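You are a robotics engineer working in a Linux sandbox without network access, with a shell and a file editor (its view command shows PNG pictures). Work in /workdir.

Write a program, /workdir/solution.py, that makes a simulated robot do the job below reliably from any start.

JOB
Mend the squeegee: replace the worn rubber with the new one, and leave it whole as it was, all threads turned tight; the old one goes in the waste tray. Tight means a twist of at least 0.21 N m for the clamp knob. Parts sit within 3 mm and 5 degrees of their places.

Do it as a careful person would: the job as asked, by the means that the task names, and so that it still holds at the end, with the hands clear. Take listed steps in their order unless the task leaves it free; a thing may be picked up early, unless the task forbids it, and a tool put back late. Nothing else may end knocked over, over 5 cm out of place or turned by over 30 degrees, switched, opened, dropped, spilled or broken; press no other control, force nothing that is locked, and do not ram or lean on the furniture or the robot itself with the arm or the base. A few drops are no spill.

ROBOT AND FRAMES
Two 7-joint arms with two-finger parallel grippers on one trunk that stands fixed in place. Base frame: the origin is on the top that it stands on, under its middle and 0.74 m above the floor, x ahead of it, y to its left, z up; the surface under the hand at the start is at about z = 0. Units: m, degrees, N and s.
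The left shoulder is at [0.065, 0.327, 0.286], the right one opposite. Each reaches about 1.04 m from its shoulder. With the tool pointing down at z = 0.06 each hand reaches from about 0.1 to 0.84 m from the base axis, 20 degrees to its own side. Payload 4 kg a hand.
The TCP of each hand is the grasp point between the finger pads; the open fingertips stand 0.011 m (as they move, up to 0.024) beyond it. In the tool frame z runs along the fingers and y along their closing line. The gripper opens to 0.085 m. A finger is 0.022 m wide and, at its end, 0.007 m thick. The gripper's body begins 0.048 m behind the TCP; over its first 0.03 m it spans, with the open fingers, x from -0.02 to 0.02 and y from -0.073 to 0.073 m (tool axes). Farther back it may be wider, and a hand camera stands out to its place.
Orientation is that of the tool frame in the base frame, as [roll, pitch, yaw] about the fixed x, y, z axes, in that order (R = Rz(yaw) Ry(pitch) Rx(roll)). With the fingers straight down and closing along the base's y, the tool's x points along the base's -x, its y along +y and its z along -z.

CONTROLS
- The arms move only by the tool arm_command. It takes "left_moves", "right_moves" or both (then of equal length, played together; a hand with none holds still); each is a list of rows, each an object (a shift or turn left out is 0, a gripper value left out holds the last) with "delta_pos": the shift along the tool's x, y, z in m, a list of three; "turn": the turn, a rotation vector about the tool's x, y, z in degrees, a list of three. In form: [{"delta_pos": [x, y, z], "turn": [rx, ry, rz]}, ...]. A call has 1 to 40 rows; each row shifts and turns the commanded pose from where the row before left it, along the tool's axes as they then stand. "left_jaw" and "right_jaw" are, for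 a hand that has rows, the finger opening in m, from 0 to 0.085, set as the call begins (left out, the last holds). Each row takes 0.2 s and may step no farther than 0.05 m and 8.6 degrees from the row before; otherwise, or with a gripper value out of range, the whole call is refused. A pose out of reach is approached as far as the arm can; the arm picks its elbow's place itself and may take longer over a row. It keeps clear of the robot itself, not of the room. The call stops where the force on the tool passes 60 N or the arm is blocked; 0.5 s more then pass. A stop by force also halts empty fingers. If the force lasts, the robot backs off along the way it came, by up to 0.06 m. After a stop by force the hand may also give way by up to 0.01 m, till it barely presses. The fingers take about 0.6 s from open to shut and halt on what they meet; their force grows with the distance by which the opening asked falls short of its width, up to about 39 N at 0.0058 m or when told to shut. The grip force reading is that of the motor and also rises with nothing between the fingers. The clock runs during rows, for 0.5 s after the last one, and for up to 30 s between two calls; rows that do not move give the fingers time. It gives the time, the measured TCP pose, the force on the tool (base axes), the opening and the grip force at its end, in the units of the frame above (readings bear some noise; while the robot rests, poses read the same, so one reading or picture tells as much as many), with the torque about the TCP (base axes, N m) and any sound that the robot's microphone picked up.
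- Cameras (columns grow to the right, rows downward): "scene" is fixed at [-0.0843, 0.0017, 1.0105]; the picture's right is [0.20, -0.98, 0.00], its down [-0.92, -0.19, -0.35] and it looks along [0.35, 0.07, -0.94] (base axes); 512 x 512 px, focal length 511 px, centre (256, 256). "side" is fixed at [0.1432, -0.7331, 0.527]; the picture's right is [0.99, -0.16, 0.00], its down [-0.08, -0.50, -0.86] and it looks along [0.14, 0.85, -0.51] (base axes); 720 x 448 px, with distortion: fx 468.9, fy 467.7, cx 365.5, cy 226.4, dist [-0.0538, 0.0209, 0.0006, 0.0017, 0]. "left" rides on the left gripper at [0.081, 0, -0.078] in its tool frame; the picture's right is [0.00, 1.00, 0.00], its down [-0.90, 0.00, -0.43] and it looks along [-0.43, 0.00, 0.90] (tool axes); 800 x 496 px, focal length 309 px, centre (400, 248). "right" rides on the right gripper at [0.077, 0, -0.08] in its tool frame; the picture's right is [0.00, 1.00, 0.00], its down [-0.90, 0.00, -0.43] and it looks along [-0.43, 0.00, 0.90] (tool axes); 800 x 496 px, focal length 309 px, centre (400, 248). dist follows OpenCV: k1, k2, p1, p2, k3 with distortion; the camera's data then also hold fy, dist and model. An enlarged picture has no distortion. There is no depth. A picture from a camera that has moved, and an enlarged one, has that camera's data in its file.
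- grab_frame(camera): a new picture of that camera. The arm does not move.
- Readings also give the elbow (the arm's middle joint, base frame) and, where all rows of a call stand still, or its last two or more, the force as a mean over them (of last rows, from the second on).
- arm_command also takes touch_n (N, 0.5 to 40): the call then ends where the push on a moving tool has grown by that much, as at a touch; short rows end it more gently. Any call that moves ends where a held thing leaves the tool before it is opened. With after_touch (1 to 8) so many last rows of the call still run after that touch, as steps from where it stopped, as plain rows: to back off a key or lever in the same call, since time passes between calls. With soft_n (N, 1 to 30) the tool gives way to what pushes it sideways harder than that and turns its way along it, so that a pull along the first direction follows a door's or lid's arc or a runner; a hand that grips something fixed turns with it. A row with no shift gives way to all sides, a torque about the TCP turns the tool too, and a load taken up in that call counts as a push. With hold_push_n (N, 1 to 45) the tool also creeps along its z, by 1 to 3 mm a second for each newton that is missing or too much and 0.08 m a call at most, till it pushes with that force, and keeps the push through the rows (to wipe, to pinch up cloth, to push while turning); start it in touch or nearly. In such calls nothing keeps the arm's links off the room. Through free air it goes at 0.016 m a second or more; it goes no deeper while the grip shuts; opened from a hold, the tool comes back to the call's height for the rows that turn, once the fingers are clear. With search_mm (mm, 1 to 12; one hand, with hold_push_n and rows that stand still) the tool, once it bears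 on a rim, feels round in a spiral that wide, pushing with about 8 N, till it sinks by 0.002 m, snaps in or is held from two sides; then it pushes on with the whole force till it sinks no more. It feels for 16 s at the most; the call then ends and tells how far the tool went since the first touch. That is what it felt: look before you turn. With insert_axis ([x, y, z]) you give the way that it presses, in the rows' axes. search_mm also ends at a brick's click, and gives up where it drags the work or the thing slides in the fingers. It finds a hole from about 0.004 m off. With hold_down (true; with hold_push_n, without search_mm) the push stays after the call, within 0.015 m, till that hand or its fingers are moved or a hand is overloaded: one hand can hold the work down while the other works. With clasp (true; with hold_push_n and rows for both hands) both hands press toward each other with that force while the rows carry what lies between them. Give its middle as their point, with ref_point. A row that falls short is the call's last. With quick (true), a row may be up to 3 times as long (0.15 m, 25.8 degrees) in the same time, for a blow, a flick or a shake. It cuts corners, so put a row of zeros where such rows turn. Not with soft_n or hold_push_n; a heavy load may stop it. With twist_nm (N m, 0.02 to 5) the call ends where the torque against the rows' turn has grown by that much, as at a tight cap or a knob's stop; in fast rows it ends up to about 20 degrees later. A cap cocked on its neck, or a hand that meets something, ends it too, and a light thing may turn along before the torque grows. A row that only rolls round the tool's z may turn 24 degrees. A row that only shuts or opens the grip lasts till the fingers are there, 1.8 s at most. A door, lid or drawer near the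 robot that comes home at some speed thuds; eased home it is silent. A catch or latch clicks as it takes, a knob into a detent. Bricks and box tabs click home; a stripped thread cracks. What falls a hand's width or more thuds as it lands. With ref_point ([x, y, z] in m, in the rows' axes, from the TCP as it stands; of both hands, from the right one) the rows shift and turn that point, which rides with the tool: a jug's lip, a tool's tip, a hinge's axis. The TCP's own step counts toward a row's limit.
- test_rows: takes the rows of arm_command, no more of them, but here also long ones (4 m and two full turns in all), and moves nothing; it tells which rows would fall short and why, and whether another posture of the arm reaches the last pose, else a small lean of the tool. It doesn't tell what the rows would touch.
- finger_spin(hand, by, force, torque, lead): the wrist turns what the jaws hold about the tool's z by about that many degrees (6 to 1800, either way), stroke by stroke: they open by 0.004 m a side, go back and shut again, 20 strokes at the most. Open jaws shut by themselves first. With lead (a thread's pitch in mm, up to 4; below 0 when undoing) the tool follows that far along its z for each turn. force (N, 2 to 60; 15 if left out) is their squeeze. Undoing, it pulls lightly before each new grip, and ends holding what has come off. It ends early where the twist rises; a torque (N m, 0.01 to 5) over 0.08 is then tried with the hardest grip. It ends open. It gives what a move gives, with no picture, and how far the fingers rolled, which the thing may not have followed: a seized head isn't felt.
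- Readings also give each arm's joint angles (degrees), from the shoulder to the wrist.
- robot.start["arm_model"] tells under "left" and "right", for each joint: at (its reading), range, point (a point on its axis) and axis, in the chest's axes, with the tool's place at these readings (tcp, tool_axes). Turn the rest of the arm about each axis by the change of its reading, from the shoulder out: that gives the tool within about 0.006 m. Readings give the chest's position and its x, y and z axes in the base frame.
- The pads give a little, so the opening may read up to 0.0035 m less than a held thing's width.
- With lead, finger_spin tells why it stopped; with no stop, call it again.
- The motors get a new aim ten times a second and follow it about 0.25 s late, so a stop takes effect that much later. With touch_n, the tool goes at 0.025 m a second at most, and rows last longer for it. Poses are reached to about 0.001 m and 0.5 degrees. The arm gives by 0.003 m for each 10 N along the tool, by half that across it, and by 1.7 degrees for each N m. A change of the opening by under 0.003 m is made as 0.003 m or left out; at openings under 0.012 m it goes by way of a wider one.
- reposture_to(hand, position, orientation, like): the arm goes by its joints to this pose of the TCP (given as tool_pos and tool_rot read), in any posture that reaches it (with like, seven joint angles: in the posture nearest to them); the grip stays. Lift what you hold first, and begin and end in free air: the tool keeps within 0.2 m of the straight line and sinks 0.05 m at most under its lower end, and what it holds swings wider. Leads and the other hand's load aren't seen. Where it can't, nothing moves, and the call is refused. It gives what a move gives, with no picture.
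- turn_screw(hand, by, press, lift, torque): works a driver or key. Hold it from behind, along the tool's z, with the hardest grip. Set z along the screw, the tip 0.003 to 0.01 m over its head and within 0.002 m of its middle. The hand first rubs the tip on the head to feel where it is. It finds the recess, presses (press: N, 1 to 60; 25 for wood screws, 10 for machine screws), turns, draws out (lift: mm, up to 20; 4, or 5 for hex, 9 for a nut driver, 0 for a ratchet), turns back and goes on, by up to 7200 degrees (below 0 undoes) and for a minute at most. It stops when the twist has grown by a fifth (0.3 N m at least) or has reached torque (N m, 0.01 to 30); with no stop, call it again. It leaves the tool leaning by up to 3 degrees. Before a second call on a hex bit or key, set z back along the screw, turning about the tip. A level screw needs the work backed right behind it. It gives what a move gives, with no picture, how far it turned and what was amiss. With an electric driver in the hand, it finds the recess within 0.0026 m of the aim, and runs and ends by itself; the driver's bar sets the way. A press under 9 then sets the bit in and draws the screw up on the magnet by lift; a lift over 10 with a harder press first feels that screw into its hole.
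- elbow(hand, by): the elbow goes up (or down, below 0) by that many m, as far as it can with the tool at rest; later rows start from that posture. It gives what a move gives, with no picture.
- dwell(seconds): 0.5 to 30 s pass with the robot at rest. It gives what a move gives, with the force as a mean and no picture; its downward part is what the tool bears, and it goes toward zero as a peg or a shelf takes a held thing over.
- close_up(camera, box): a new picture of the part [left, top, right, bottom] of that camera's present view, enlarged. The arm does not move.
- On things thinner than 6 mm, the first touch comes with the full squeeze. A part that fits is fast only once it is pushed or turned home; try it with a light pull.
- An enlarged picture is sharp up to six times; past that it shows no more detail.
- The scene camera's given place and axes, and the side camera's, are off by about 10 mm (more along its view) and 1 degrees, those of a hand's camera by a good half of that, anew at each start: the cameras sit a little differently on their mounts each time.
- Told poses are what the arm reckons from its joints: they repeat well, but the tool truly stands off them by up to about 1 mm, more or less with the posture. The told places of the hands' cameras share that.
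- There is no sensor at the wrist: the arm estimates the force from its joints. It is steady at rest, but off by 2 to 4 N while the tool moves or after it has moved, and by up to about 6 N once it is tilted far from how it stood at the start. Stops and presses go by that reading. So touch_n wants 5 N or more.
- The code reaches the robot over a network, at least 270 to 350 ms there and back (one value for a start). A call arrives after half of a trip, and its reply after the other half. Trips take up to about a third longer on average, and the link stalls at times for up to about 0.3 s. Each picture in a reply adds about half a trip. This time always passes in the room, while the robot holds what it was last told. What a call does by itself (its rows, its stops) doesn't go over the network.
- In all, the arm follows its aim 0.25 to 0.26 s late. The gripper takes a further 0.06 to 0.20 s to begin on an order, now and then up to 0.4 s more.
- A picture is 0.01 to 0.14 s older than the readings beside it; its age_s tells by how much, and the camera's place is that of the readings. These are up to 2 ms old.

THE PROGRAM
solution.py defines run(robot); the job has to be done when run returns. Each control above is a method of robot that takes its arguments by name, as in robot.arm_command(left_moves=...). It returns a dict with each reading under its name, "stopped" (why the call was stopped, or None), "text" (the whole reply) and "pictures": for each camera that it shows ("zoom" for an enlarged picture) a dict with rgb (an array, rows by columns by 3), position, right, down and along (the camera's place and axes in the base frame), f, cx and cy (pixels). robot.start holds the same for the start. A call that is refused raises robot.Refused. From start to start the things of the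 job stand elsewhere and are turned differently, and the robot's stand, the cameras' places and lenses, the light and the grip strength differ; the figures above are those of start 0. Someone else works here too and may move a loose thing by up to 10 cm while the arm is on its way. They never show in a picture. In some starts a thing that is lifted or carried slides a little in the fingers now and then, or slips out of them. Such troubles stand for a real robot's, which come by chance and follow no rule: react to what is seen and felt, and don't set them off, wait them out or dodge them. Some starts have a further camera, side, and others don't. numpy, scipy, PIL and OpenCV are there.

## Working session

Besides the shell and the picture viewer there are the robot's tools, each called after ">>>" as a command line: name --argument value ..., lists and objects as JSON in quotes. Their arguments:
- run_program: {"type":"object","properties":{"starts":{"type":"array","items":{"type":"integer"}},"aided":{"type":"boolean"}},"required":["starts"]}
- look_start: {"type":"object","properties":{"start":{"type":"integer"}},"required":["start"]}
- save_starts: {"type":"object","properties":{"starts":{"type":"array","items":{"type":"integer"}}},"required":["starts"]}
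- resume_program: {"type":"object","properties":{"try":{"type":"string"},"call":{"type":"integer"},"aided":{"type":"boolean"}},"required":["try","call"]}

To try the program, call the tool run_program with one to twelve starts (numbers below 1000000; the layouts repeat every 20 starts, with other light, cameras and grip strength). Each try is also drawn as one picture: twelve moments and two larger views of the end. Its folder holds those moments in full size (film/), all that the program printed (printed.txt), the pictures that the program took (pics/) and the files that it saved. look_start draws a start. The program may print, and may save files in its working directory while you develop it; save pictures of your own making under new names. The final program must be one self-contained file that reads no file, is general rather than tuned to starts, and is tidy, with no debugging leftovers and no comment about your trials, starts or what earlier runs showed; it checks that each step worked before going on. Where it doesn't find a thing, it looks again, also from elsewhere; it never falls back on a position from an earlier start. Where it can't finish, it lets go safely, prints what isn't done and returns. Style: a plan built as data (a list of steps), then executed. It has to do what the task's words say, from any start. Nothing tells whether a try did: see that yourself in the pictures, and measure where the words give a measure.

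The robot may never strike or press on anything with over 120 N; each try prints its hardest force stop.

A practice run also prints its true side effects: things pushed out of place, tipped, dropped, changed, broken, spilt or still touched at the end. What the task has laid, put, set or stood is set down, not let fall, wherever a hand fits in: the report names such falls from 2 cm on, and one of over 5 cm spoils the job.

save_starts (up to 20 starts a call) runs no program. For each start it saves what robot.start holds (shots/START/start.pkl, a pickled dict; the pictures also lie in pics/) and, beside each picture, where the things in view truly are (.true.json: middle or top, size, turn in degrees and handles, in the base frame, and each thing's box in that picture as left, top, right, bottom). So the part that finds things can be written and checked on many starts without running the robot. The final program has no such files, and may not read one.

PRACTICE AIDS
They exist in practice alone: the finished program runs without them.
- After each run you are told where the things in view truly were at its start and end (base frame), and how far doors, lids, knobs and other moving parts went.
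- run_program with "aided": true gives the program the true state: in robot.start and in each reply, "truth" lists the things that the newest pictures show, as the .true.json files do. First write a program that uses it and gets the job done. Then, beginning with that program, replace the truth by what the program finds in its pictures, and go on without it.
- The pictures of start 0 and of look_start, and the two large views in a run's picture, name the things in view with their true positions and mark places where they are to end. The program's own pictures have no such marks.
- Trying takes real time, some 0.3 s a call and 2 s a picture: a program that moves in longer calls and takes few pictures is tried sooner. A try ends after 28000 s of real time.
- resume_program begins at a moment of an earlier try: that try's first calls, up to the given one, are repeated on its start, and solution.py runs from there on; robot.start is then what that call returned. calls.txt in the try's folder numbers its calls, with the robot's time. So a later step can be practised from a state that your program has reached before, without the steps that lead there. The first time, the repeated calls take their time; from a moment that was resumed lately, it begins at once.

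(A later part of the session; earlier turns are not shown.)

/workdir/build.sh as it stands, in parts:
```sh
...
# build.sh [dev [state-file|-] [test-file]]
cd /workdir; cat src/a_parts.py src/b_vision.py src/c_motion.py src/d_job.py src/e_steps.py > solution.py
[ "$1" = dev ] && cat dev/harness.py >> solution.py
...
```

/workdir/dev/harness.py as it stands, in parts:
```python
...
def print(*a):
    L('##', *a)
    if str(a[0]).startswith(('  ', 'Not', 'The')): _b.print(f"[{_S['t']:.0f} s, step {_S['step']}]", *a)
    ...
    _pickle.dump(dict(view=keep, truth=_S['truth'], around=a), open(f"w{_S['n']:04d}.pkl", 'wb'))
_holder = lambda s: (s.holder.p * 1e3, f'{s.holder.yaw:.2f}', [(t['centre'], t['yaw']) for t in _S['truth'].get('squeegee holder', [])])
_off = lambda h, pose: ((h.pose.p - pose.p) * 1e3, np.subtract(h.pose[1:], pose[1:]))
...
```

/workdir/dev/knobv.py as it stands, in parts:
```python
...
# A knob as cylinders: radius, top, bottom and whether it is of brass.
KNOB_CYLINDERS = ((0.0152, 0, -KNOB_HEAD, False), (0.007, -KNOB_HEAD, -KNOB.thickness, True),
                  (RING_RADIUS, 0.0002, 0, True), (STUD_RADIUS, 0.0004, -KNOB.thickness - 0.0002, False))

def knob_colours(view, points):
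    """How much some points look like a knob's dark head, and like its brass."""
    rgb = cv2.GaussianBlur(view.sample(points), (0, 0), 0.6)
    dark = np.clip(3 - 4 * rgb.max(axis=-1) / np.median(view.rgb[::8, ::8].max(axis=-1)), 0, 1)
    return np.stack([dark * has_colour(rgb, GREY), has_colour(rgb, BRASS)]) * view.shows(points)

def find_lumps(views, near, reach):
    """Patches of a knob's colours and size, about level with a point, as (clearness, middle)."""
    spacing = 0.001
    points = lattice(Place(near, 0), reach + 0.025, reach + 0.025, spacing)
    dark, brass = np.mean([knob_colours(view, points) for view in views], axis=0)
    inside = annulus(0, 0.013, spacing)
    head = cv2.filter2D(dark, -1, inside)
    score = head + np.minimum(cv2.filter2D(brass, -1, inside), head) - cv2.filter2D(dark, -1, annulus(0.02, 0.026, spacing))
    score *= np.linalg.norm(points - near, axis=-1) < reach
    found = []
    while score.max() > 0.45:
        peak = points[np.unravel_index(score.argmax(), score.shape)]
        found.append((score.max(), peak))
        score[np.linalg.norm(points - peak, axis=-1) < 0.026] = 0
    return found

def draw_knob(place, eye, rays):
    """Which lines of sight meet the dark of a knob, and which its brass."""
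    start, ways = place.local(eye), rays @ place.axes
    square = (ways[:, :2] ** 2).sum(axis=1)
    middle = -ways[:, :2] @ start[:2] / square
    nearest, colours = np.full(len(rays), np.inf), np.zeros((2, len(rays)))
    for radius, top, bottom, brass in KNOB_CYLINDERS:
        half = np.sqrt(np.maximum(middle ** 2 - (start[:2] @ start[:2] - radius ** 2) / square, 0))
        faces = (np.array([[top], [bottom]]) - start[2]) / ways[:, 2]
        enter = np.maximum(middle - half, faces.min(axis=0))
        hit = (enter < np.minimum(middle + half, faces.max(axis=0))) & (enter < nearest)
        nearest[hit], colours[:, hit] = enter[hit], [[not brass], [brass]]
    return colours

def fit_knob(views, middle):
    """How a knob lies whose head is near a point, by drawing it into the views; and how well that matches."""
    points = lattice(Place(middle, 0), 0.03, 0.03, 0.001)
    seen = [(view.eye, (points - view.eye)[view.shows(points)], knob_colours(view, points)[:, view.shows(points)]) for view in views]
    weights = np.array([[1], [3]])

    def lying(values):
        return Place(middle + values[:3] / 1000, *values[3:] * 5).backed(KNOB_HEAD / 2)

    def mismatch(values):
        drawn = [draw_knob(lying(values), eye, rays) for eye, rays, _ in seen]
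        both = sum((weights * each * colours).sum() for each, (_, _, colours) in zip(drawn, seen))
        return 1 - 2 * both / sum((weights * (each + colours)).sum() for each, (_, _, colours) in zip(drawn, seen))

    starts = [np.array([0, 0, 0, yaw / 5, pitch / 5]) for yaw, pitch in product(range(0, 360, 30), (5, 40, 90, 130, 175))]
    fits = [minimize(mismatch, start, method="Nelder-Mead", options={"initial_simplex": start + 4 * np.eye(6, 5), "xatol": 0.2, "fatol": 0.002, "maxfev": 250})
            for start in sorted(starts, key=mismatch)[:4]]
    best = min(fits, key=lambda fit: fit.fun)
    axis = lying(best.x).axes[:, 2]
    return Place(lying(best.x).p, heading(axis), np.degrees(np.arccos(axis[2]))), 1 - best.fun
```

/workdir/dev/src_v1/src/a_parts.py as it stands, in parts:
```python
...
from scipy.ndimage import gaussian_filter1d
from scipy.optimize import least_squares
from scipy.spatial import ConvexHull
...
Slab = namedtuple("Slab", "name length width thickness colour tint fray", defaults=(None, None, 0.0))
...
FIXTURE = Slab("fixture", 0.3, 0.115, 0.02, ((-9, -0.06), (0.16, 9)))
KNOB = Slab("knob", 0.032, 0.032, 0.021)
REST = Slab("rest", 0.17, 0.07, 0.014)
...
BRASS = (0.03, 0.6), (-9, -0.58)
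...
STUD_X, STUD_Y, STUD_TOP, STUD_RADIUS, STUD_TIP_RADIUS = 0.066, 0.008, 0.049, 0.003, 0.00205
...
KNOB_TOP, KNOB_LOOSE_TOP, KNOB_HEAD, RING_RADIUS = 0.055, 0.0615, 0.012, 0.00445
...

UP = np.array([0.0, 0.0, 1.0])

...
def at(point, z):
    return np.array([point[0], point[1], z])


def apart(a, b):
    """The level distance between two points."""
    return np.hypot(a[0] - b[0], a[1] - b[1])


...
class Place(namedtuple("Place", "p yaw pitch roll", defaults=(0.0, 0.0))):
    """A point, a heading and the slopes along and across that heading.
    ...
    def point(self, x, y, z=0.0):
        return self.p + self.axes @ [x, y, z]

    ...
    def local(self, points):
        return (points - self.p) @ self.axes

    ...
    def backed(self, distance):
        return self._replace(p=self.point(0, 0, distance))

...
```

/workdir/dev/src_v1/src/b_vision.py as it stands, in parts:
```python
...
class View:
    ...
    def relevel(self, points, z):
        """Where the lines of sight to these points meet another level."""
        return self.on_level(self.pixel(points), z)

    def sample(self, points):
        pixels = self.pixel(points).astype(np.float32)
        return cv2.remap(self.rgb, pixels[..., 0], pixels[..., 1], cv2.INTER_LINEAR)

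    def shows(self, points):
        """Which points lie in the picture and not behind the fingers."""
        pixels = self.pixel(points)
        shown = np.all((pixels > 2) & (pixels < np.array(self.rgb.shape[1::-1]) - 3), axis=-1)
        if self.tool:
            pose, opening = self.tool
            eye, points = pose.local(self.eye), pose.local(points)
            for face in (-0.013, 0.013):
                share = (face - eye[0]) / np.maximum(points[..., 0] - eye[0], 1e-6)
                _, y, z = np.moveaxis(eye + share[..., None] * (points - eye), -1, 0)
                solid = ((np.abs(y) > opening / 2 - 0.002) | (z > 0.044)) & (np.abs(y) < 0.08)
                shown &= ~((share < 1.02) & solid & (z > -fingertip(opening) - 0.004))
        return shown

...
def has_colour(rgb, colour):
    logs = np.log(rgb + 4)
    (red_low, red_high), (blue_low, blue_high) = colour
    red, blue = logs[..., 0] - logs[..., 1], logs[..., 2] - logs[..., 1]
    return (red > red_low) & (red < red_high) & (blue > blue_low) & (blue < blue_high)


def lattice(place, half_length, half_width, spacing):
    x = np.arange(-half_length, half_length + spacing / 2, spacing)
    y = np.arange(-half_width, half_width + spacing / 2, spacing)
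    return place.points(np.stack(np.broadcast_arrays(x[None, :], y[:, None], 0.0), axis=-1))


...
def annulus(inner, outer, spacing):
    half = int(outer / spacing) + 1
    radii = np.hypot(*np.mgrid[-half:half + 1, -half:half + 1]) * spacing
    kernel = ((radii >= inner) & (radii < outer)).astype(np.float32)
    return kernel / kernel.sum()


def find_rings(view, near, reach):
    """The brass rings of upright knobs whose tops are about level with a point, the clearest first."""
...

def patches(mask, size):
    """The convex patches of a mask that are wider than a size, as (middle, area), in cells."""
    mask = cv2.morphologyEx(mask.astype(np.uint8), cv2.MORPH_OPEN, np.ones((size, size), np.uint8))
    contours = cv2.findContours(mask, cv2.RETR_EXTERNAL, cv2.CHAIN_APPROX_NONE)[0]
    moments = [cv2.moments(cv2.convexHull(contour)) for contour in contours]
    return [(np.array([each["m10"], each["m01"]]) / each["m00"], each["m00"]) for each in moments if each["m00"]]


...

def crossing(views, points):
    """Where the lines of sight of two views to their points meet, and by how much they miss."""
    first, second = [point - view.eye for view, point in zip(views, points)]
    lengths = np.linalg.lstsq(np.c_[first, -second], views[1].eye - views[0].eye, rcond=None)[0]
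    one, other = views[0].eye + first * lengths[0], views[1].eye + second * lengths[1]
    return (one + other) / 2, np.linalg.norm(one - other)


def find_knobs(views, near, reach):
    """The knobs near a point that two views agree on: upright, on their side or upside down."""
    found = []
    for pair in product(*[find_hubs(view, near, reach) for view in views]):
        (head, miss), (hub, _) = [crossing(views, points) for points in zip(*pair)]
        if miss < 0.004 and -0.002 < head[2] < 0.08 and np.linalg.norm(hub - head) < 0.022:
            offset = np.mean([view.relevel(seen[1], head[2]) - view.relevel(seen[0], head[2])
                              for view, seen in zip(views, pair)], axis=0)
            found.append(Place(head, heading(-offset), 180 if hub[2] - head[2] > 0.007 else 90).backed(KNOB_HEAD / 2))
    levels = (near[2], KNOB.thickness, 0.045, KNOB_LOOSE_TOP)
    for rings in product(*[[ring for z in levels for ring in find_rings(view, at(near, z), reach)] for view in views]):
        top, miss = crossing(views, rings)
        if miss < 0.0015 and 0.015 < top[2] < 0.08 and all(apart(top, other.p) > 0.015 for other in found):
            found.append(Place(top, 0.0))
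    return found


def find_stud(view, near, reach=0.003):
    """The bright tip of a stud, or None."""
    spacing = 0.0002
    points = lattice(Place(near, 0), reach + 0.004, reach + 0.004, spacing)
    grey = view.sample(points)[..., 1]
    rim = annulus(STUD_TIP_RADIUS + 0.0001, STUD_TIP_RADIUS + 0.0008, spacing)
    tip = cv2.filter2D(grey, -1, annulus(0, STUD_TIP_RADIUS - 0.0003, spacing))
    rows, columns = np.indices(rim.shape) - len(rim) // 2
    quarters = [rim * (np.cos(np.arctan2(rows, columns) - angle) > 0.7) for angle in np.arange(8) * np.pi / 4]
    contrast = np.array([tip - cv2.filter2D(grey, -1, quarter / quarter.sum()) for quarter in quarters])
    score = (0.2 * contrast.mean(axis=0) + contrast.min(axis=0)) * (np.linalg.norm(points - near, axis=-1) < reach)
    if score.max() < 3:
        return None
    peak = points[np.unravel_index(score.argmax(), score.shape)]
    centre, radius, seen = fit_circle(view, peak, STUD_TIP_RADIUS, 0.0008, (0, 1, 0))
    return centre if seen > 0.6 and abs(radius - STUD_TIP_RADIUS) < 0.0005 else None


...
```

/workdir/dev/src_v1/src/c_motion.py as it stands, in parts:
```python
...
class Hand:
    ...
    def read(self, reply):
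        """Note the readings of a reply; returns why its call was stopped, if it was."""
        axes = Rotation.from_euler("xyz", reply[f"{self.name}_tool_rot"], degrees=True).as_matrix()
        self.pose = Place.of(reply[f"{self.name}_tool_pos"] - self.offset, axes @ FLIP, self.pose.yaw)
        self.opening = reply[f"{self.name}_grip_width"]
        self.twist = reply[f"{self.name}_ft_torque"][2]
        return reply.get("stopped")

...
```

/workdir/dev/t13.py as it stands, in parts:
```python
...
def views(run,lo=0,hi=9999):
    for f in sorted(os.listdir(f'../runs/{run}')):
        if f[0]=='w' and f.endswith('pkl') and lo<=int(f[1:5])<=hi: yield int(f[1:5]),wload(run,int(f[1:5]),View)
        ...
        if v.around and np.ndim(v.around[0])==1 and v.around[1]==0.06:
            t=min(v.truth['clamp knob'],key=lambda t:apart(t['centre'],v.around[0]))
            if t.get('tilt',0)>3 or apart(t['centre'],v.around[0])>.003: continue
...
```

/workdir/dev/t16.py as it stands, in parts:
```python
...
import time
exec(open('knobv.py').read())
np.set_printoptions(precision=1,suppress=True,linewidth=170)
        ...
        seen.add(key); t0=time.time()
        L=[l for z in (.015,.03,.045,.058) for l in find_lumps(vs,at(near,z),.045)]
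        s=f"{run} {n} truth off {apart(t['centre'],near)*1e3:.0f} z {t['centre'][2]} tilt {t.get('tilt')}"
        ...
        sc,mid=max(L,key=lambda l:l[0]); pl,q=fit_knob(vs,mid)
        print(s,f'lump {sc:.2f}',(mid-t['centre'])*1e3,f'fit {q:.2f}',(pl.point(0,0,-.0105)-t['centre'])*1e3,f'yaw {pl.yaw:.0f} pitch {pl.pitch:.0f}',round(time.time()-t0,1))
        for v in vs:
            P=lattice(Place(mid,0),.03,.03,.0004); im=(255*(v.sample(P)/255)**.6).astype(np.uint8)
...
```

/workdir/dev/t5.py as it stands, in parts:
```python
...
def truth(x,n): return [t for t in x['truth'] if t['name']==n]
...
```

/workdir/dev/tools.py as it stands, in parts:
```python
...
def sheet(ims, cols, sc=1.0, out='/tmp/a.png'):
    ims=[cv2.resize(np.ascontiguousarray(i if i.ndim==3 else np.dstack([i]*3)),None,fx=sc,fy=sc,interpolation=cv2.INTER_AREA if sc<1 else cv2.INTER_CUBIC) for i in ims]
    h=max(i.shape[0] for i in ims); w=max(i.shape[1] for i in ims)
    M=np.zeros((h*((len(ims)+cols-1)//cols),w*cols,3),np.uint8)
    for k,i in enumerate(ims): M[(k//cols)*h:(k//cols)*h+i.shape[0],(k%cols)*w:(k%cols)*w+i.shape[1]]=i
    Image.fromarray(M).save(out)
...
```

View /tmp/a.png

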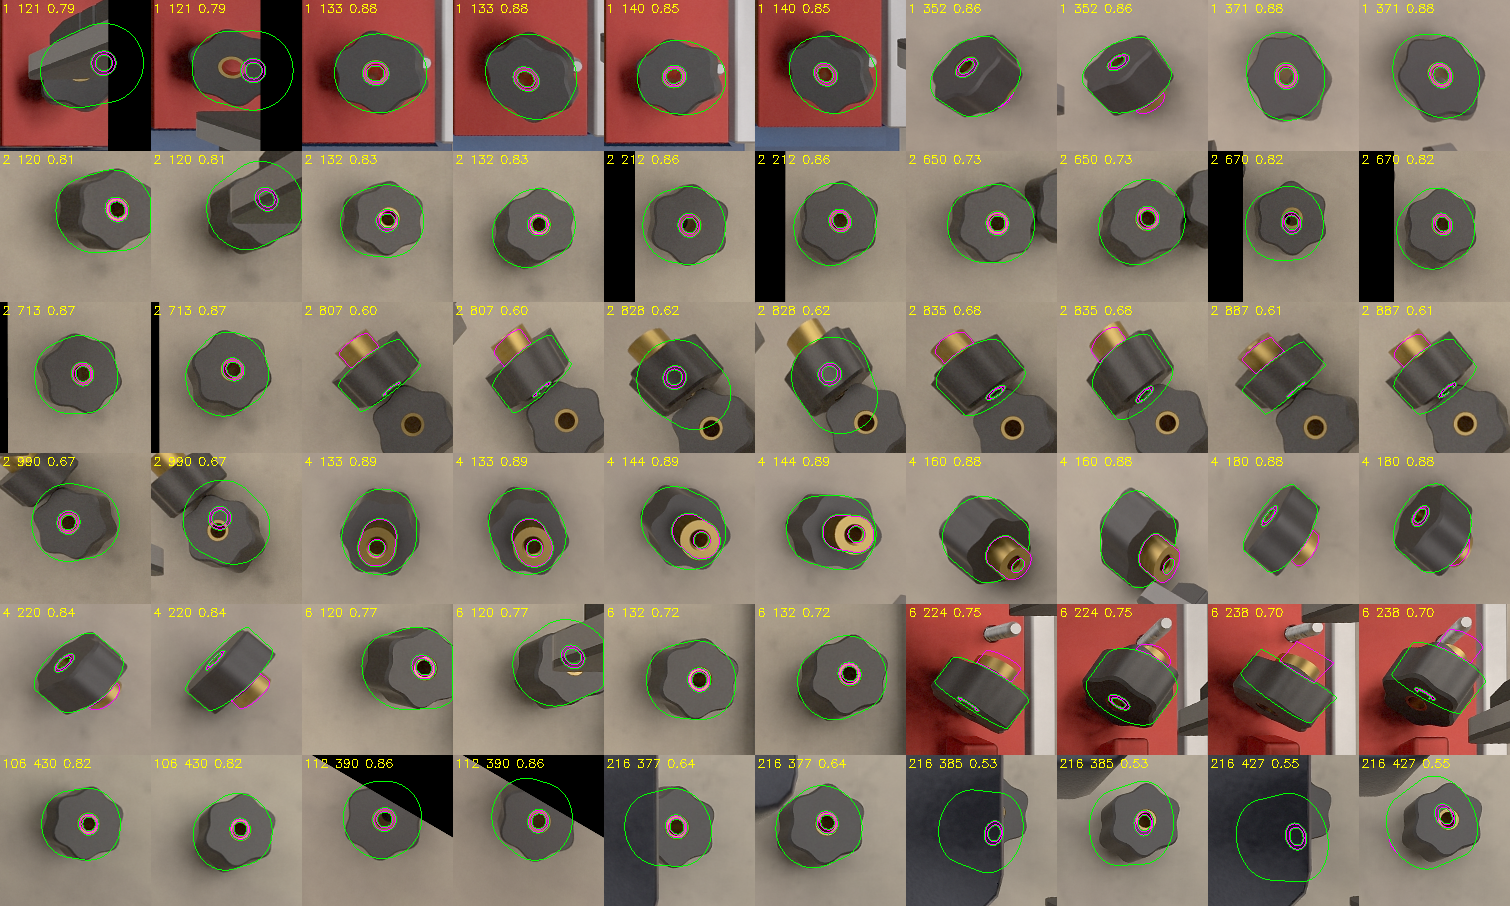

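```bash
cd /workdir/dev && python3 - <<'E'
s=open('knobv.py').read()
i=s.index('def fit_knob')
s=s[:i]+'''def fit_knob(views, middle):
    """How a knob lies whose head is near a point, by drawing it into the views; and how well that matches."""
    points = lattice(Place(middle, 0), 0.028, 0.028, SP)
    seen = [(view.eye, (points - view.eye)[view.shows(points)], knob_colours(view, points)[:, view.shows(points)]) for view in views]
    weights = np.array([[1], [W]])

    def lying(values, pitch):
        return Place(middle + values[:3] / 1000, values[3] * 5, pitch).backed(KNOB_HEAD / 2)

    def mismatch(values, pitch):
        drawn = [draw_knob(lying(values, pitch), eye, rays) for eye, rays, _ in seen]
        both = sum((weights * each * colours).sum() for each, (_, _, colours) in zip(drawn, seen))
        return 1 - 2 * both / sum((weights * (each + colours)).sum() for each, (_, _, colours) in zip(drawn, seen))

    fits = []
    for pitch in (0, 40, 90, 120, 180):
        starts = [np.array([0, 0, 0, yaw / 5]) for yaw in range(0, 360 if pitch % 180 else 1, 30)]
        for start in sorted(starts, key=lambda start: mismatch(start, pitch))[:3]:
            fit = minimize(mismatch, start, (pitch,), "Nelder-Mead", options={"initial_simplex": start + 4 * np.eye(5, 4), "xatol": 0.2, "fatol": 0.002})
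            fits.append((1 - fit.fun, lying(fit.x, pitch)))
    global ALL; ALL = {p: round(max(q for q, pl in fits if pl.pitch == p), 2) for p in (0, 40, 90, 120, 180)}
    return max(fits, key=lambda fit: fit[0])[::-1]
SP, W = 0.0007, 3
'''
s=s.replace('(0.0152, 0, -KNOB_HEAD, False), (0.007, -KNOB_HEAD,','(0.0156, 0, -0.013, False), (0.007, -0.013,')
open('knobv.py','w').write(s)
t=open('t16.py').read().replace("round(time.time()-t0,1))","{int(k):float(v) for k,v in ALL.items()},round(time.time()-t0,1))")
open('t16.py','w').write(t)
E
python3 t16.py 020_start1 020_start2 020_start4 020_start6 021_start106 021_start112 023_start216 | grep -v NONE | cut -c5-
```

```text
start1 121 truth off 55 z 0.047 tilt 40 lump 0.62 [-12.5   2.5  11. ] fit 0.79 [-0.5  0.2  5.3] yaw 206 pitch 90 {0: 0.79, 40: 0.77, 90: 0.79, 120: 0.76, 180: 0.68} 0.6
start1 133 truth off 5 z 0.047 tilt 40 lump 0.88 [-1.3  1.1 -2. ] fit 0.87 [ 0.8 -0.1 -2.4] yaw 179 pitch 40 {0: 0.78, 40: 0.87, 90: 0.76, 120: 0.65, 180: 0.6} 1.0
start1 140 truth off 8 z 0.047 tilt 40 lump 0.88 [-6.7 -1.1 11. ] fit 0.86 [ 0.8 -0.7 -2.5] yaw 175 pitch 40 {0: 0.77, 40: 0.86, 90: 0.74, 120: 0.64, 180: 0.59} 1.1
start1 352 truth off 3 z 0.013 tilt 39 lump 0.95 [-0.4 -2.3  2. ] fit 0.88 [-0.3 -0.5 -0.2] yaw 238 pitch 40 {0: 0.78, 40: 0.88, 90: 0.75, 120: 0.62, 180: 0.59} 0.9
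start1 371 truth off 8 z 0.013 tilt 39 lump 0.88 [-4.3 -3.4  2. ] fit 0.88 [-0.7  0.7 -2.2] yaw 243 pitch 40 {0: 0.85, 40: 0.88, 90: 0.73, 120: 0.67, 180: 0.67} 0.9
start2 120 truth off 53 z 0.011 tilt 0 lump 0.54 [-12.9   6.2   4. ] fit 0.81 [-7.7  0.4  6. ] yaw -11 pitch 0 {0: 0.81, 40: 0.79, 90: 0.76, 120: 0.63, 180: 0.62} 0.9
start2 132 truth off 14 z 0.011 tilt 0 lump 0.90 [-9.7  3.8 19. ] fit 0.85 [-0.9  0.5 -1.1] yaw -3 pitch 0 {0: 0.85, 40: 0.79, 90: 0.65, 120: 0.61, 180: 0.64} 1.1
start2 212 truth off 38 z 0.011 tilt 0 lump 0.94 [-3.1  0.8  4. ] fit 0.85 [-0.4 -0.1 -0.8] yaw -2 pitch 0 {0: 0.85, 40: 0.79, 90: 0.62, 120: 0.66, 180: 0.65} 0.8
start2 650 truth off 3 z 0.011 tilt 0 lump 0.73 [-3.9  1.3  4. ] fit 0.77 [-0.5  0.5  1.4] yaw 7 pitch 0 {0: 0.77, 40: 0.76, 90: 0.61, 120: 0.63, 180: 0.62} 1.1
start2 670 truth off 36 z 0.011 tilt 0 lump 0.92 [-5.7  4.2 19. ] fit 0.79 [-1.8  1.5  0.5] yaw 43 pitch 0 {0: 0.79, 40: 0.77, 90: 0.64, 120: 0.63, 180: 0.64} 1.0
start2 713 truth off 28 z 0.011 tilt 0 lump 0.95 [-0.9  1.7  4. ] fit 0.86 [ 0.2 -0.  -1.2] yaw 12 pitch 0 {0: 0.86, 40: 0.79, 90: 0.56, 120: 0.65, 180: 0.66} 1.0
start2 807 truth off 1 z 0.018 tilt 123 lump 0.79 [ 1.   5.1 -3. ] fit 0.65 [-0.4  0.7  1.1] yaw 52 pitch 120 {0: 0.54, 40: 0.58, 90: 0.61, 120: 0.65, 180: 0.48} 1.1
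start2 828 truth off 5 z 0.018 tilt 123 lump 0.82 [ 0.6  2.2 -3. ] fit 0.70 [0.5 1.7 1.4] yaw 52 pitch 120 {0: 0.65, 40: 0.65, 90: 0.66, 120: 0.7, 180: 0.53} 0.8
start2 835 truth off 5 z 0.018 tilt 123 lump 0.82 [ 0.7  2.4 -3. ] fit 0.71 [0.2 1.4 1.8] yaw 52 pitch 120 {0: 0.64, 40: 0.61, 90: 0.63, 120: 0.71, 180: 0.53} 0.9
start2 887 truth off 7 z 0.011 tilt 0 lump 0.80 [-15.1 -20.1   4. ] fit 0.64 [-17.5 -24.2   7.5] yaw 51 pitch 120 {0: 0.6, 40: 0.58, 90: 0.6, 120: 0.64, 180: 0.48} 0.9
start2 990 truth off 3 z 0.011 tilt 0 lump 0.76 [ 6.6  1.7 19. ] fit 0.69 [ 4.9 -3.9 12.5] yaw 101 pitch 40 {0: 0.68, 40: 0.69, 90: 0.62, 120: 0.58, 180: 0.58} 1.0
start4 133 truth off 130 z 0.055 tilt 0 lump 0.93 [-121.2  -63.   -40. ] fit 0.91 [-120.6  -59.1  -43.1] yaw 11 pitch 180 {0: 0.6, 40: 0.58, 90: 0.53, 120: 0.68, 180: 0.91} 0.9
start4 144 truth off 134 z 0.055 tilt 0 lump 0.93 [-125.6  -60.6  -40. ] fit 0.91 [-120.6  -59.   -43.7] yaw 17 pitch 180 {0: 0.61, 40: 0.57, 90: 0.52, 120: 0.67, 180: 0.91} 1.0
start4 160 truth off 15 z 0.015 tilt 90 lump 0.86 [-4.4 -7.   0. ] fit 0.89 [ 0.8  0.6 -1. ] yaw 217 pitch 90 {0: 0.66, 40: 0.71, 90: 0.89, 120: 0.87, 180: 0.54} 0.9
start4 180 truth off 5 z 0.015 tilt 90 lump 0.94 [-1.  -1.5  0. ] fit 0.90 [ 1.  -0.  -0.2] yaw 221 pitch 90 {0: 0.73, 40: 0.76, 90: 0.9, 120: 0.68, 180: 0.53} 1.0
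start4 220 truth off 4 z 0.015 tilt 90 lump 0.91 [-2.4  0.8  0. ] fit 0.88 [-0.4  0.8  1.6] yaw 216 pitch 90 {0: 0.68, 40: 0.71, 90: 0.88, 120: 0.7, 180: 0.55} 1.0
start6 120 truth off 52 z 0.011 tilt 0 lump 0.60 [-14.4   4.4   4. ] fit 0.81 [-8.5  0.1  4.3] yaw 8 pitch 0 {0: 0.81, 40: 0.79, 90: 0.76, 120: 0.61, 180: 0.64} 0.9
start6 132 truth off 13 z 0.011 tilt 0 lump 0.78 [-5.1  0.2  4. ] fit 0.78 [-0.6  0.1 -0.2] yaw -1 pitch 0 {0: 0.78, 40: 0.71, 90: 0.59, 120: 0.53, 180: 0.57} 0.9
start6 224 truth off 10 z 0.049 tilt 90 lump 0.71 [ 2.5 -3.6 -4. ] fit 0.74 [ 1.4 -1.2 -1. ] yaw 122 pitch 90 {0: 0.57, 40: 0.63, 90: 0.74, 120: 0.7, 180: 0.48} 0.8
start6 238 truth off 6 z 0.049 tilt 90 lump 0.60 [ 3.  -2.9 -4. ] fit 0.71 [ 4.9 -4.9  0.1] yaw 123 pitch 120 {0: 0.56, 40: 0.61, 90: 0.7, 120: 0.71, 180: 0.49} 0.8
start106 430 truth off 3 z 0.011 tilt 0 lump 0.89 [-8.7  2.6 19. ] fit 0.81 [ 0.2  0.3 -1.4] yaw 2 pitch 0 {0: 0.81, 40: 0.76, 90: 0.65, 120: 0.62, 180: 0.62} 1.2
start112 390 truth off 51 z 0.011 tilt 0 lump 0.85 [-3.6  5.1  4. ] fit 0.86 [-0.5  0.1 -2.3] yaw 23 pitch 0 {0: 0.86, 40: 0.8, 90: 0.62, 120: 0.72, 180: 0.62} 0.8
start216 377 truth off 9 z 0.011 tilt 0 lump 0.61 [3.8 2.  4. ] fit 0.69 [-20.6   3.9  35. ] yaw 276 pitch 40 {0: 0.68, 40: 0.69, 90: 0.63, 120: 0.51, 180: 0.55} 1.1
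start216 385 truth off 0 z 0.011 tilt 0 lump 0.57 [-10.    7.3  19. ] fit 0.80 [-61.1   1.4  90.3] yaw -2 pitch 120 {0: 0.57, 40: 0.58, 90: 0.72, 120: 0.8, 180: 0.41} 1.4
start216 427 truth off 1 z 0.011 tilt 0 lump 0.60 [-10.3   7.7  19. ] fit 0.76 [-48.3   0.9  86.7] yaw 188 pitch 90 {0: 0.57, 40: 0.67, 90: 0.76, 120: 0.47, 180: 0.42} 1.5
```

```bash
cd /workdir/dev && cat > t17.py <<'E'
from t13 import *
import time
exec(open('knobv.py').read())
np.set_printoptions(precision=0,suppress=True,linewidth=170)
hits=[];false=[];ims=[]
for run in sys.argv[1:]:
    for n,v in views(run,100):
        if v.around or v.tool[0].p[2]<.17: continue
        T=v.truth; h=T['squeegee holder'][0]; holder=Place(at(h['centre'],0),h['yaw'])
        near=at(v.tool[0].p,.015); L=find_lumps([v],near,.25)
        ks=[np.array(t['centre']) for t in T['clamp knob']]
        for k in ks:
            q=v.relevel(k,.015)
            if apart(q,near)<.24 and v.shows(k+np.array([[.015,0,0],[-.015,0,0],[0,.015,0],[0,-.015,0]])).all():
                sc=max([s for s,p in L if apart(p,q)<.015],default=0); hits.append(sc)
                if sc<.55:
                    P=lattice(Place(q,0),.04,.04,.0006); im=(255*(v.sample(P)/255)**.6).astype(np.uint8); cv2.putText(im,f'{run[9:]} {n} m{sc:.2f}',(2,12),0,.4,(0,255,255)); ims.append(im)
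        for s,p in L:
            if all(apart(p,v.relevel(k,.015))>.02 for k in ks) and holder.local(p)[1]<.12:
                false.append(s)
                if s>.55:
                    P=lattice(Place(p,0),.04,.04,.0006); im=(255*(v.sample(P)/255)**.6).astype(np.uint8); cv2.putText(im,f'{run[9:]} {n} F{s:.2f}',(2,12),0,.4,(255,255,0)); ims.append(im)
print('hits',len(hits),np.histogram(hits,np.arange(0,1.21,.1))[0]); print('false',len(false),np.histogram(false,np.arange(0,1.21,.1))[0])
sheet(ims[:88],11)
E
python3 t17.py $(cd ../runs; ls -d 019* 020* 021* 023*)
```

```text
hits 239 [ 1  0  0  0  0 11 21 58 92 56  0  0]
false 434 [  0   0   0   0  46  77  18  50 241   2   0   0]
```

View /tmp/a.png

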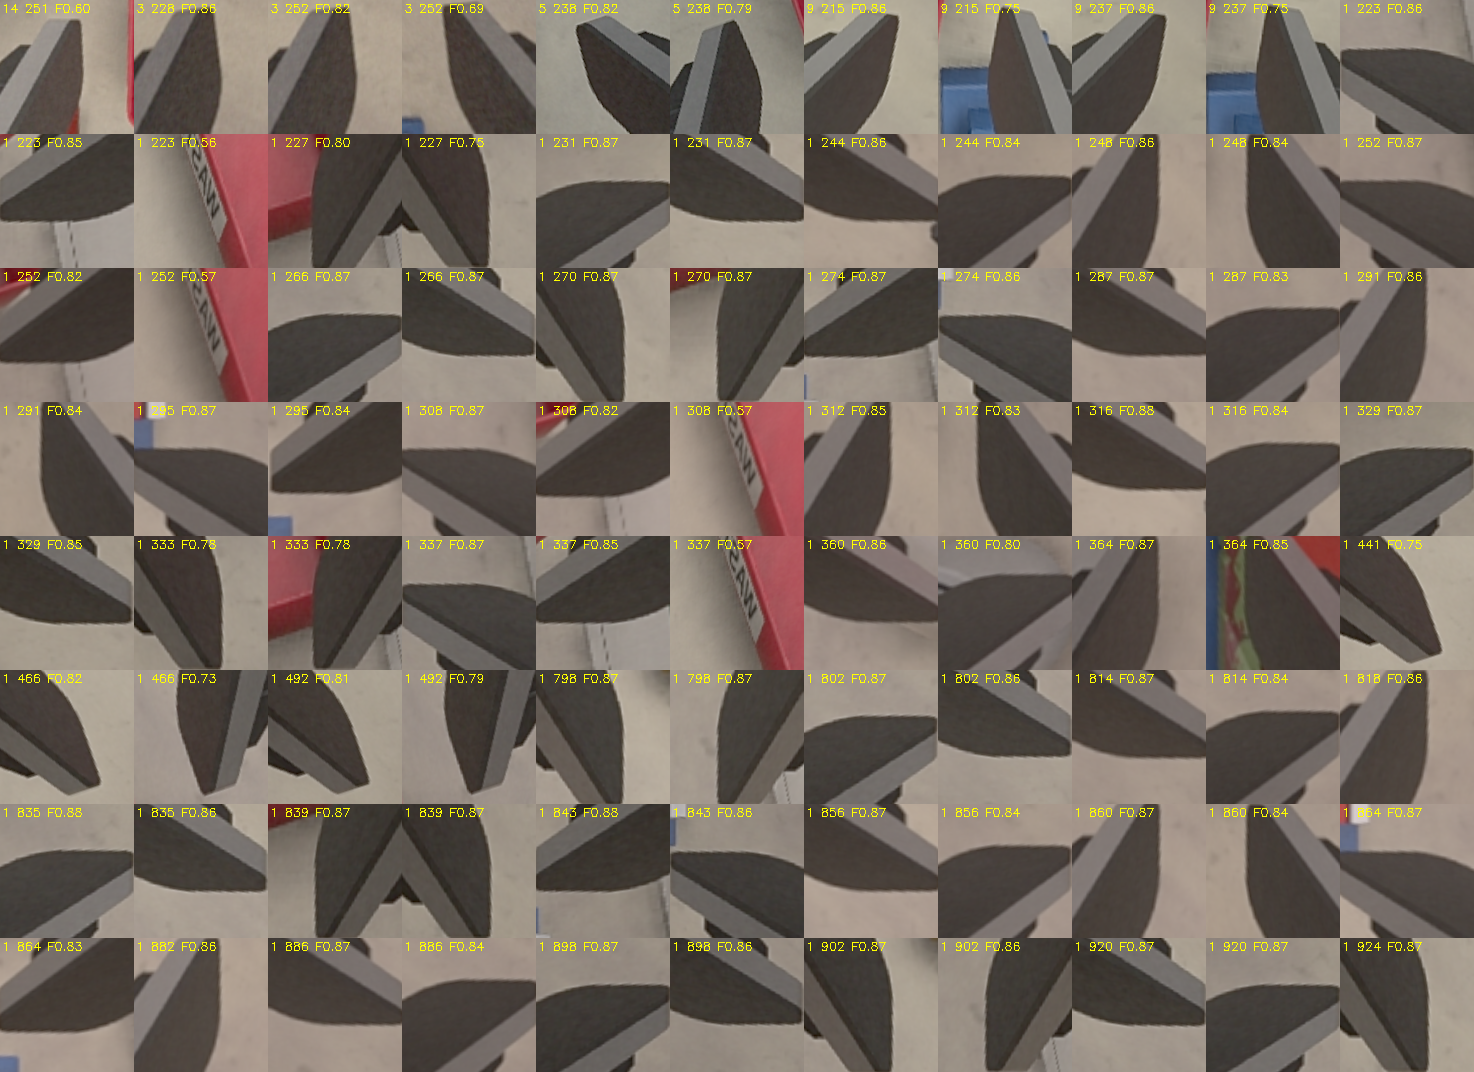

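```bash
cd /workdir && python3 - <<'E'
import re
def sub(path, old, new):
    s=open(path).read(); assert s.count(old)==1,(path,old,s.count(old)); open(path,'w').write(s.replace(old,new))
A,B='src/a_parts.py','src/b_vision.py'
sub(A,"from scipy.optimize import least_squares","from scipy.optimize import least_squares, minimize")
sub(A,'KNOB = Slab("knob", 0.032, 0.032, 0.021)','KNOB = Slab("knob", 0.032, 0.032, 0.021, ((-0.25, 0.25), (-0.3, 0.25)))')
sub(A,'''UP = np.array''','''# A knob's head, hub, ring and bore as cylinders: radius, top, bottom and whether it is of brass.
KNOB_CYLINDERS = ((0.0156, 0, -0.013, False), (0.007, -0.013, -0.021, True),
                  (RING_RADIUS, 0.0002, 0, True), (STUD_RADIUS, 0.0004, -0.0212, False))

UP = np.array''')
sub(B,"for face in (-0.013, 0.013):","for face in np.linspace(-0.013, 0.013, 7):")
s=open(B).read()
i,j=s.index('def patches('),s.index('def crossing(')
s=s[:i]+'''def knob_colours(view, points):
    """How much the points of a lattice look like a knob's dark head, and like its brass."""
    rgb = cv2.GaussianBlur(view.sample(points), (0, 0), 0.6)
    dark = np.clip(3 - 4 * rgb.max(axis=-1) / np.median(view.rgb[::8, ::8].max(axis=-1)), 0, 1)
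    return np.stack([dark * has_colour(rgb, KNOB.colour), has_colour(rgb, BRASS)]) * view.shows(points)


def find_lumps(views, near, reach, levels):
    """Patches of a knob's colours and size, at whichever level the views agree best, the clearest first."""
    spacing, scores = 0.001, []
    inside, outside = annulus(0, 0.013, spacing), annulus(0.02, 0.026, spacing)
    points = np.array([lattice(Place(at(near, z), 0), reach + 0.025, reach + 0.025, spacing) for z in levels])
    for plane in points:
        dark, brass = np.mean([knob_colours(view, plane) for view in views], axis=0)
        head = cv2.filter2D(dark, -1, inside)
        scores.append(head + np.minimum(cv2.filter2D(brass, -1, inside), head) - cv2.filter2D(dark, -1, outside))
    scores, found = np.array(scores) * (apart(points.T, near).T < reach), []
    while scores.max() > 0.58:
        found.append(points[np.unravel_index(scores.argmax(), scores.shape)])
        scores[apart(points.T, found[-1]).T < 0.026] = 0
    return found


def draw_knob(place, eye, rays):
    """Which lines of sight meet the dark of a knob, and which its brass."""
    start, ways = place.local(eye), rays @ place.axes
    square = (ways[:, :2] ** 2).sum(axis=1)
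    middle = -ways[:, :2] @ start[:2] / square
    nearest, colours = np.full(len(rays), np.inf), np.zeros((2, len(rays)))
    for radius, top, bottom, brass in KNOB_CYLINDERS:
        half = np.sqrt(np.maximum(middle ** 2 - (start[:2] @ start[:2] - radius ** 2) / square, 0))
        faces = (np.array([[top], [bottom]]) - start[2]) / ways[:, 2]
        enter = np.maximum(middle - half, faces.min(axis=0))
        hit = enter < np.minimum(np.minimum(middle + half, faces.max(axis=0)), nearest)
        nearest[hit], colours[:, hit] = enter[hit], [[not brass], [brass]]
    return colours


def fit_knob(views, middle):
    """The place of a knob whose head is near a point: of the ways it can lie, the one that looks most like it."""
    points = lattice(Place(middle, 0), 0.028, 0.028, 0.0007)
    sights = [(view.eye, (points - view.eye)[view.shows(points)]) for view in views]
    seen = np.hstack([knob_colours(view, points)[:, view.shows(points)] for view in views])

    def lying(values, pitch):
        return Place(middle + values[:3] * 0.004, values[3] * 20, pitch).backed(KNOB_HEAD / 2)

    def mismatch(values, pitch):
        drawn = np.hstack([draw_knob(lying(values, pitch), *sight) for sight in sights])
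        match = 2 * ((drawn * seen).sum(axis=1) @ [1, 3]) / ((drawn + seen).sum(axis=1) @ [1, 3])
        return 0.002 * values[:3] @ values[:3] - match - 0.015 * (pitch == 0)

    fits = []
    for pitch in (0, 40, 90, 120, 180):
        starts = [np.array([0, 0, 0, yaw / 20]) for yaw in range(0, 360 if pitch % 180 else 1, 30)]
        for start in sorted(starts, key=lambda start: mismatch(start, pitch))[:3]:
            options = {"initial_simplex": start + np.eye(5, 4), "xatol": 0.05, "fatol": 0.002}
            fits.append((minimize(mismatch, start, (pitch,), "Nelder-Mead", options=options), pitch))
    fit, pitch = min(fits, key=lambda each: each[0].fun)
    return lying(fit.x, pitch)


'''+s[j:]
i,j=s.index('def find_knobs('),s.index('def find_stud(')
s=s[:i]+'''def find_knobs(views, near, reach):
    """The knobs near a point that two views agree on; an upright one is placed by its ring if that shows."""
    found = [fit_knob(views, lump) for lump in find_lumps(views, near, reach, (0.015, 0.03, 0.045, 0.058))]
    levels = (near[2], KNOB.thickness, 0.045, KNOB_LOOSE_TOP)
    for rings in product(*[[ring for z in levels for ring in find_rings(view, at(near, z), reach)] for view in views]):
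        top, miss = crossing(views, rings)
        same = [place for place in found if apart(place.p, top) < 0.015]
        if miss < 0.0015 and 0.015 < top[2] < 0.08 and not any(place.pitch for place in same):
            found = [place for place in found if apart(place.p, top) >= 0.015] + [Place(top, 0.0)]
    return found


'''+s[j:]
open(B,'w').write(s)
E
cd dev && sed -i "s/^exec(open('knobv.py').read())//" t16.py t17.py && sed -i 's/L=find_lumps(\[v\],near,.25)/L=[(.9,p) for p in find_lumps([v],near,.25,[.015])]/' t17.py && python3 - <<'E'
s=open('t16.py').read()
i=s.index("        L=[l for"); j=s.index("        for v in vs:")
s=s[:i]+'''        F=find_knobs(vs,near,.045)
        s=f"{run} {n} truth off {apart(t['centre'],near)*1e3:.0f} z {t['centre'][2]} tilt {t.get('tilt')}"
        if not F: print(s,'NONE'); continue
        pl=min(F,key=lambda p:apart(p.p,near)); mid=pl.point(0,0,-.006); q=0; t=min(vs[0].truth['clamp knob'],key=lambda t:apart(t['centre'],mid))
        print(s,len(F),(pl.point(0,0,-.0105)-t['centre'])*1e3,f'yaw {pl.yaw:.0f} pitch {pl.pitch:.0f} / {t.get("tilt")}',round(time.time()-t0,1))
'''+s[j:]
open('t16.py','w').write(s)
E
python3 t16.py 020_start1 020_start2 020_start4 020_start6 021_start106 021_start112 023_start216 | cut -c5-; python3 t17.py $(cd ../runs; ls -d 019* 020* 021* 023*)
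```

```text
start1 121 truth off 55 z 0.047 tilt 40 NONE
start1 133 truth off 5 z 0.047 tilt 40 1 [ 0.9  0.2 -2.7] yaw 181 pitch 40 / 40 1.4
start1 140 truth off 8 z 0.047 tilt 40 1 [ 0.6  0.3 -2.3] yaw 184 pitch 40 / 40 1.6
start1 215 truth off 161 z 0.013 tilt 39 NONE
start1 352 truth off 3 z 0.013 tilt 39 1 [ 0.1 -0.4  0.8] yaw 239 pitch 40 / 39 1.3
start1 371 truth off 8 z 0.013 tilt 39 1 [-1.   0.9 -2.3] yaw 246 pitch 40 / 39 1.4
start1 786 truth off 191 z 0.013 tilt 41 NONE
start1 869 truth off 191 z 0.013 tilt 41 NONE
start2 120 truth off 53 z 0.011 tilt 0 NONE
start2 132 truth off 14 z 0.011 tilt 0 1 [-0.7  0.3 -0.8] yaw 0 pitch 0 / 0 1.5
start2 212 truth off 38 z 0.011 tilt 0 2 [-0.2 -0.2 -0.8] yaw 0 pitch 0 / 0 2.1
start2 636 truth off 69 z 0.011 tilt 0 NONE
start2 650 truth off 3 z 0.011 tilt 0 2 [ 0.1 -0.  -1.1] yaw 0 pitch 0 / 0 2.3
start2 670 truth off 36 z 0.011 tilt 0 1 [-0.5  0.3 -1. ] yaw 0 pitch 0 / 0 1.2
start2 713 truth off 28 z 0.011 tilt 0 1 [ 0.2  0.1 -0.8] yaw 0 pitch 0 / 0 1.4
start2 760 truth off 72 z 0.018 tilt 123 NONE
start2 807 truth off 1 z 0.018 tilt 123 2 [-0.3  0.5  1. ] yaw 52 pitch 120 / 123 2.6
start2 828 truth off 5 z 0.018 tilt 123 2 [0.1 1.3 1. ] yaw 53 pitch 120 / 123 2.3
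start2 835 truth off 5 z 0.018 tilt 123 2 [-0.6  0.3  0.4] yaw 51 pitch 120 / 123 2.6
start2 887 truth off 7 z 0.011 tilt 0 2 [ 2.  -5.9 19.3] yaw 51 pitch 40 / 0 2.5
start2 990 truth off 3 z 0.011 tilt 0 1 [-0.7 -0.2 -0.4] yaw 0 pitch 0 / 0 2.3
start4 120 truth off 55 z 0.055 tilt 0 NONE
start4 133 truth off 130 z 0.055 tilt 0 1 [-120.7  -59.1  -43.2] yaw -4 pitch 180 / 0 1.5
start4 144 truth off 134 z 0.055 tilt 0 1 [-121.4  -59.1  -42.5] yaw 5 pitch 180 / 0 1.4
start4 160 truth off 15 z 0.015 tilt 90 2 [ 0.8  0.4 -1. ] yaw 217 pitch 90 / 90 2.5
start4 180 truth off 5 z 0.015 tilt 90 1 [ 0.9 -0.1 -0.1] yaw 222 pitch 90 / 90 1.4
start4 220 truth off 4 z 0.015 tilt 90 1 [-0.2  0.7  1.2] yaw 217 pitch 90 / 90 1.3
start6 120 truth off 52 z 0.011 tilt 0 1 [-8.3  0.7  4.1] yaw 14 pitch 0 / 0 1.3
start6 132 truth off 13 z 0.011 tilt 0 1 [-0.2 -0.1 -0.2] yaw 0 pitch 0 / 0 1.4
start6 211 truth off 31 z 0.049 tilt 90 NONE
start6 224 truth off 10 z 0.049 tilt 90 1 [ 1.1 -1.1 -0.5] yaw 122 pitch 90 / 90 1.3
start6 238 truth off 6 z 0.049 tilt 90 1 [ 4.8 -5.2 -0.4] yaw 124 pitch 120 / 90 1.2
start106 416 truth off 95 z 0.011 tilt 0 NONE
start106 430 truth off 3 z 0.011 tilt 0 1 [ 0.4  0.1 -0.8] yaw 0 pitch 0 / 0 1.5
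start112 390 truth off 51 z 0.011 tilt 0 1 [-0.4  0.1 -1.2] yaw 0 pitch 0 / 0 1.2
start216 363 truth off 79 z 0.011 tilt 0 NONE
start216 377 truth off 9 z 0.011 tilt 0 1 [ 0.3  0.4 -1.5] yaw 0 pitch 0 / 0 1.5
start216 385 truth off 0 z 0.011 tilt 0 NONE
start216 427 truth off 1 z 0.011 tilt 0 1 [-13.9   6.6  17.1] yaw 9 pitch 0 / 0 1.3
hits 238 [ 10   0   0   0   0   0   0   0   0 228   0   0]
false 13 [ 0  0  0  0  0  0  0  0  0 13  0  0]
```

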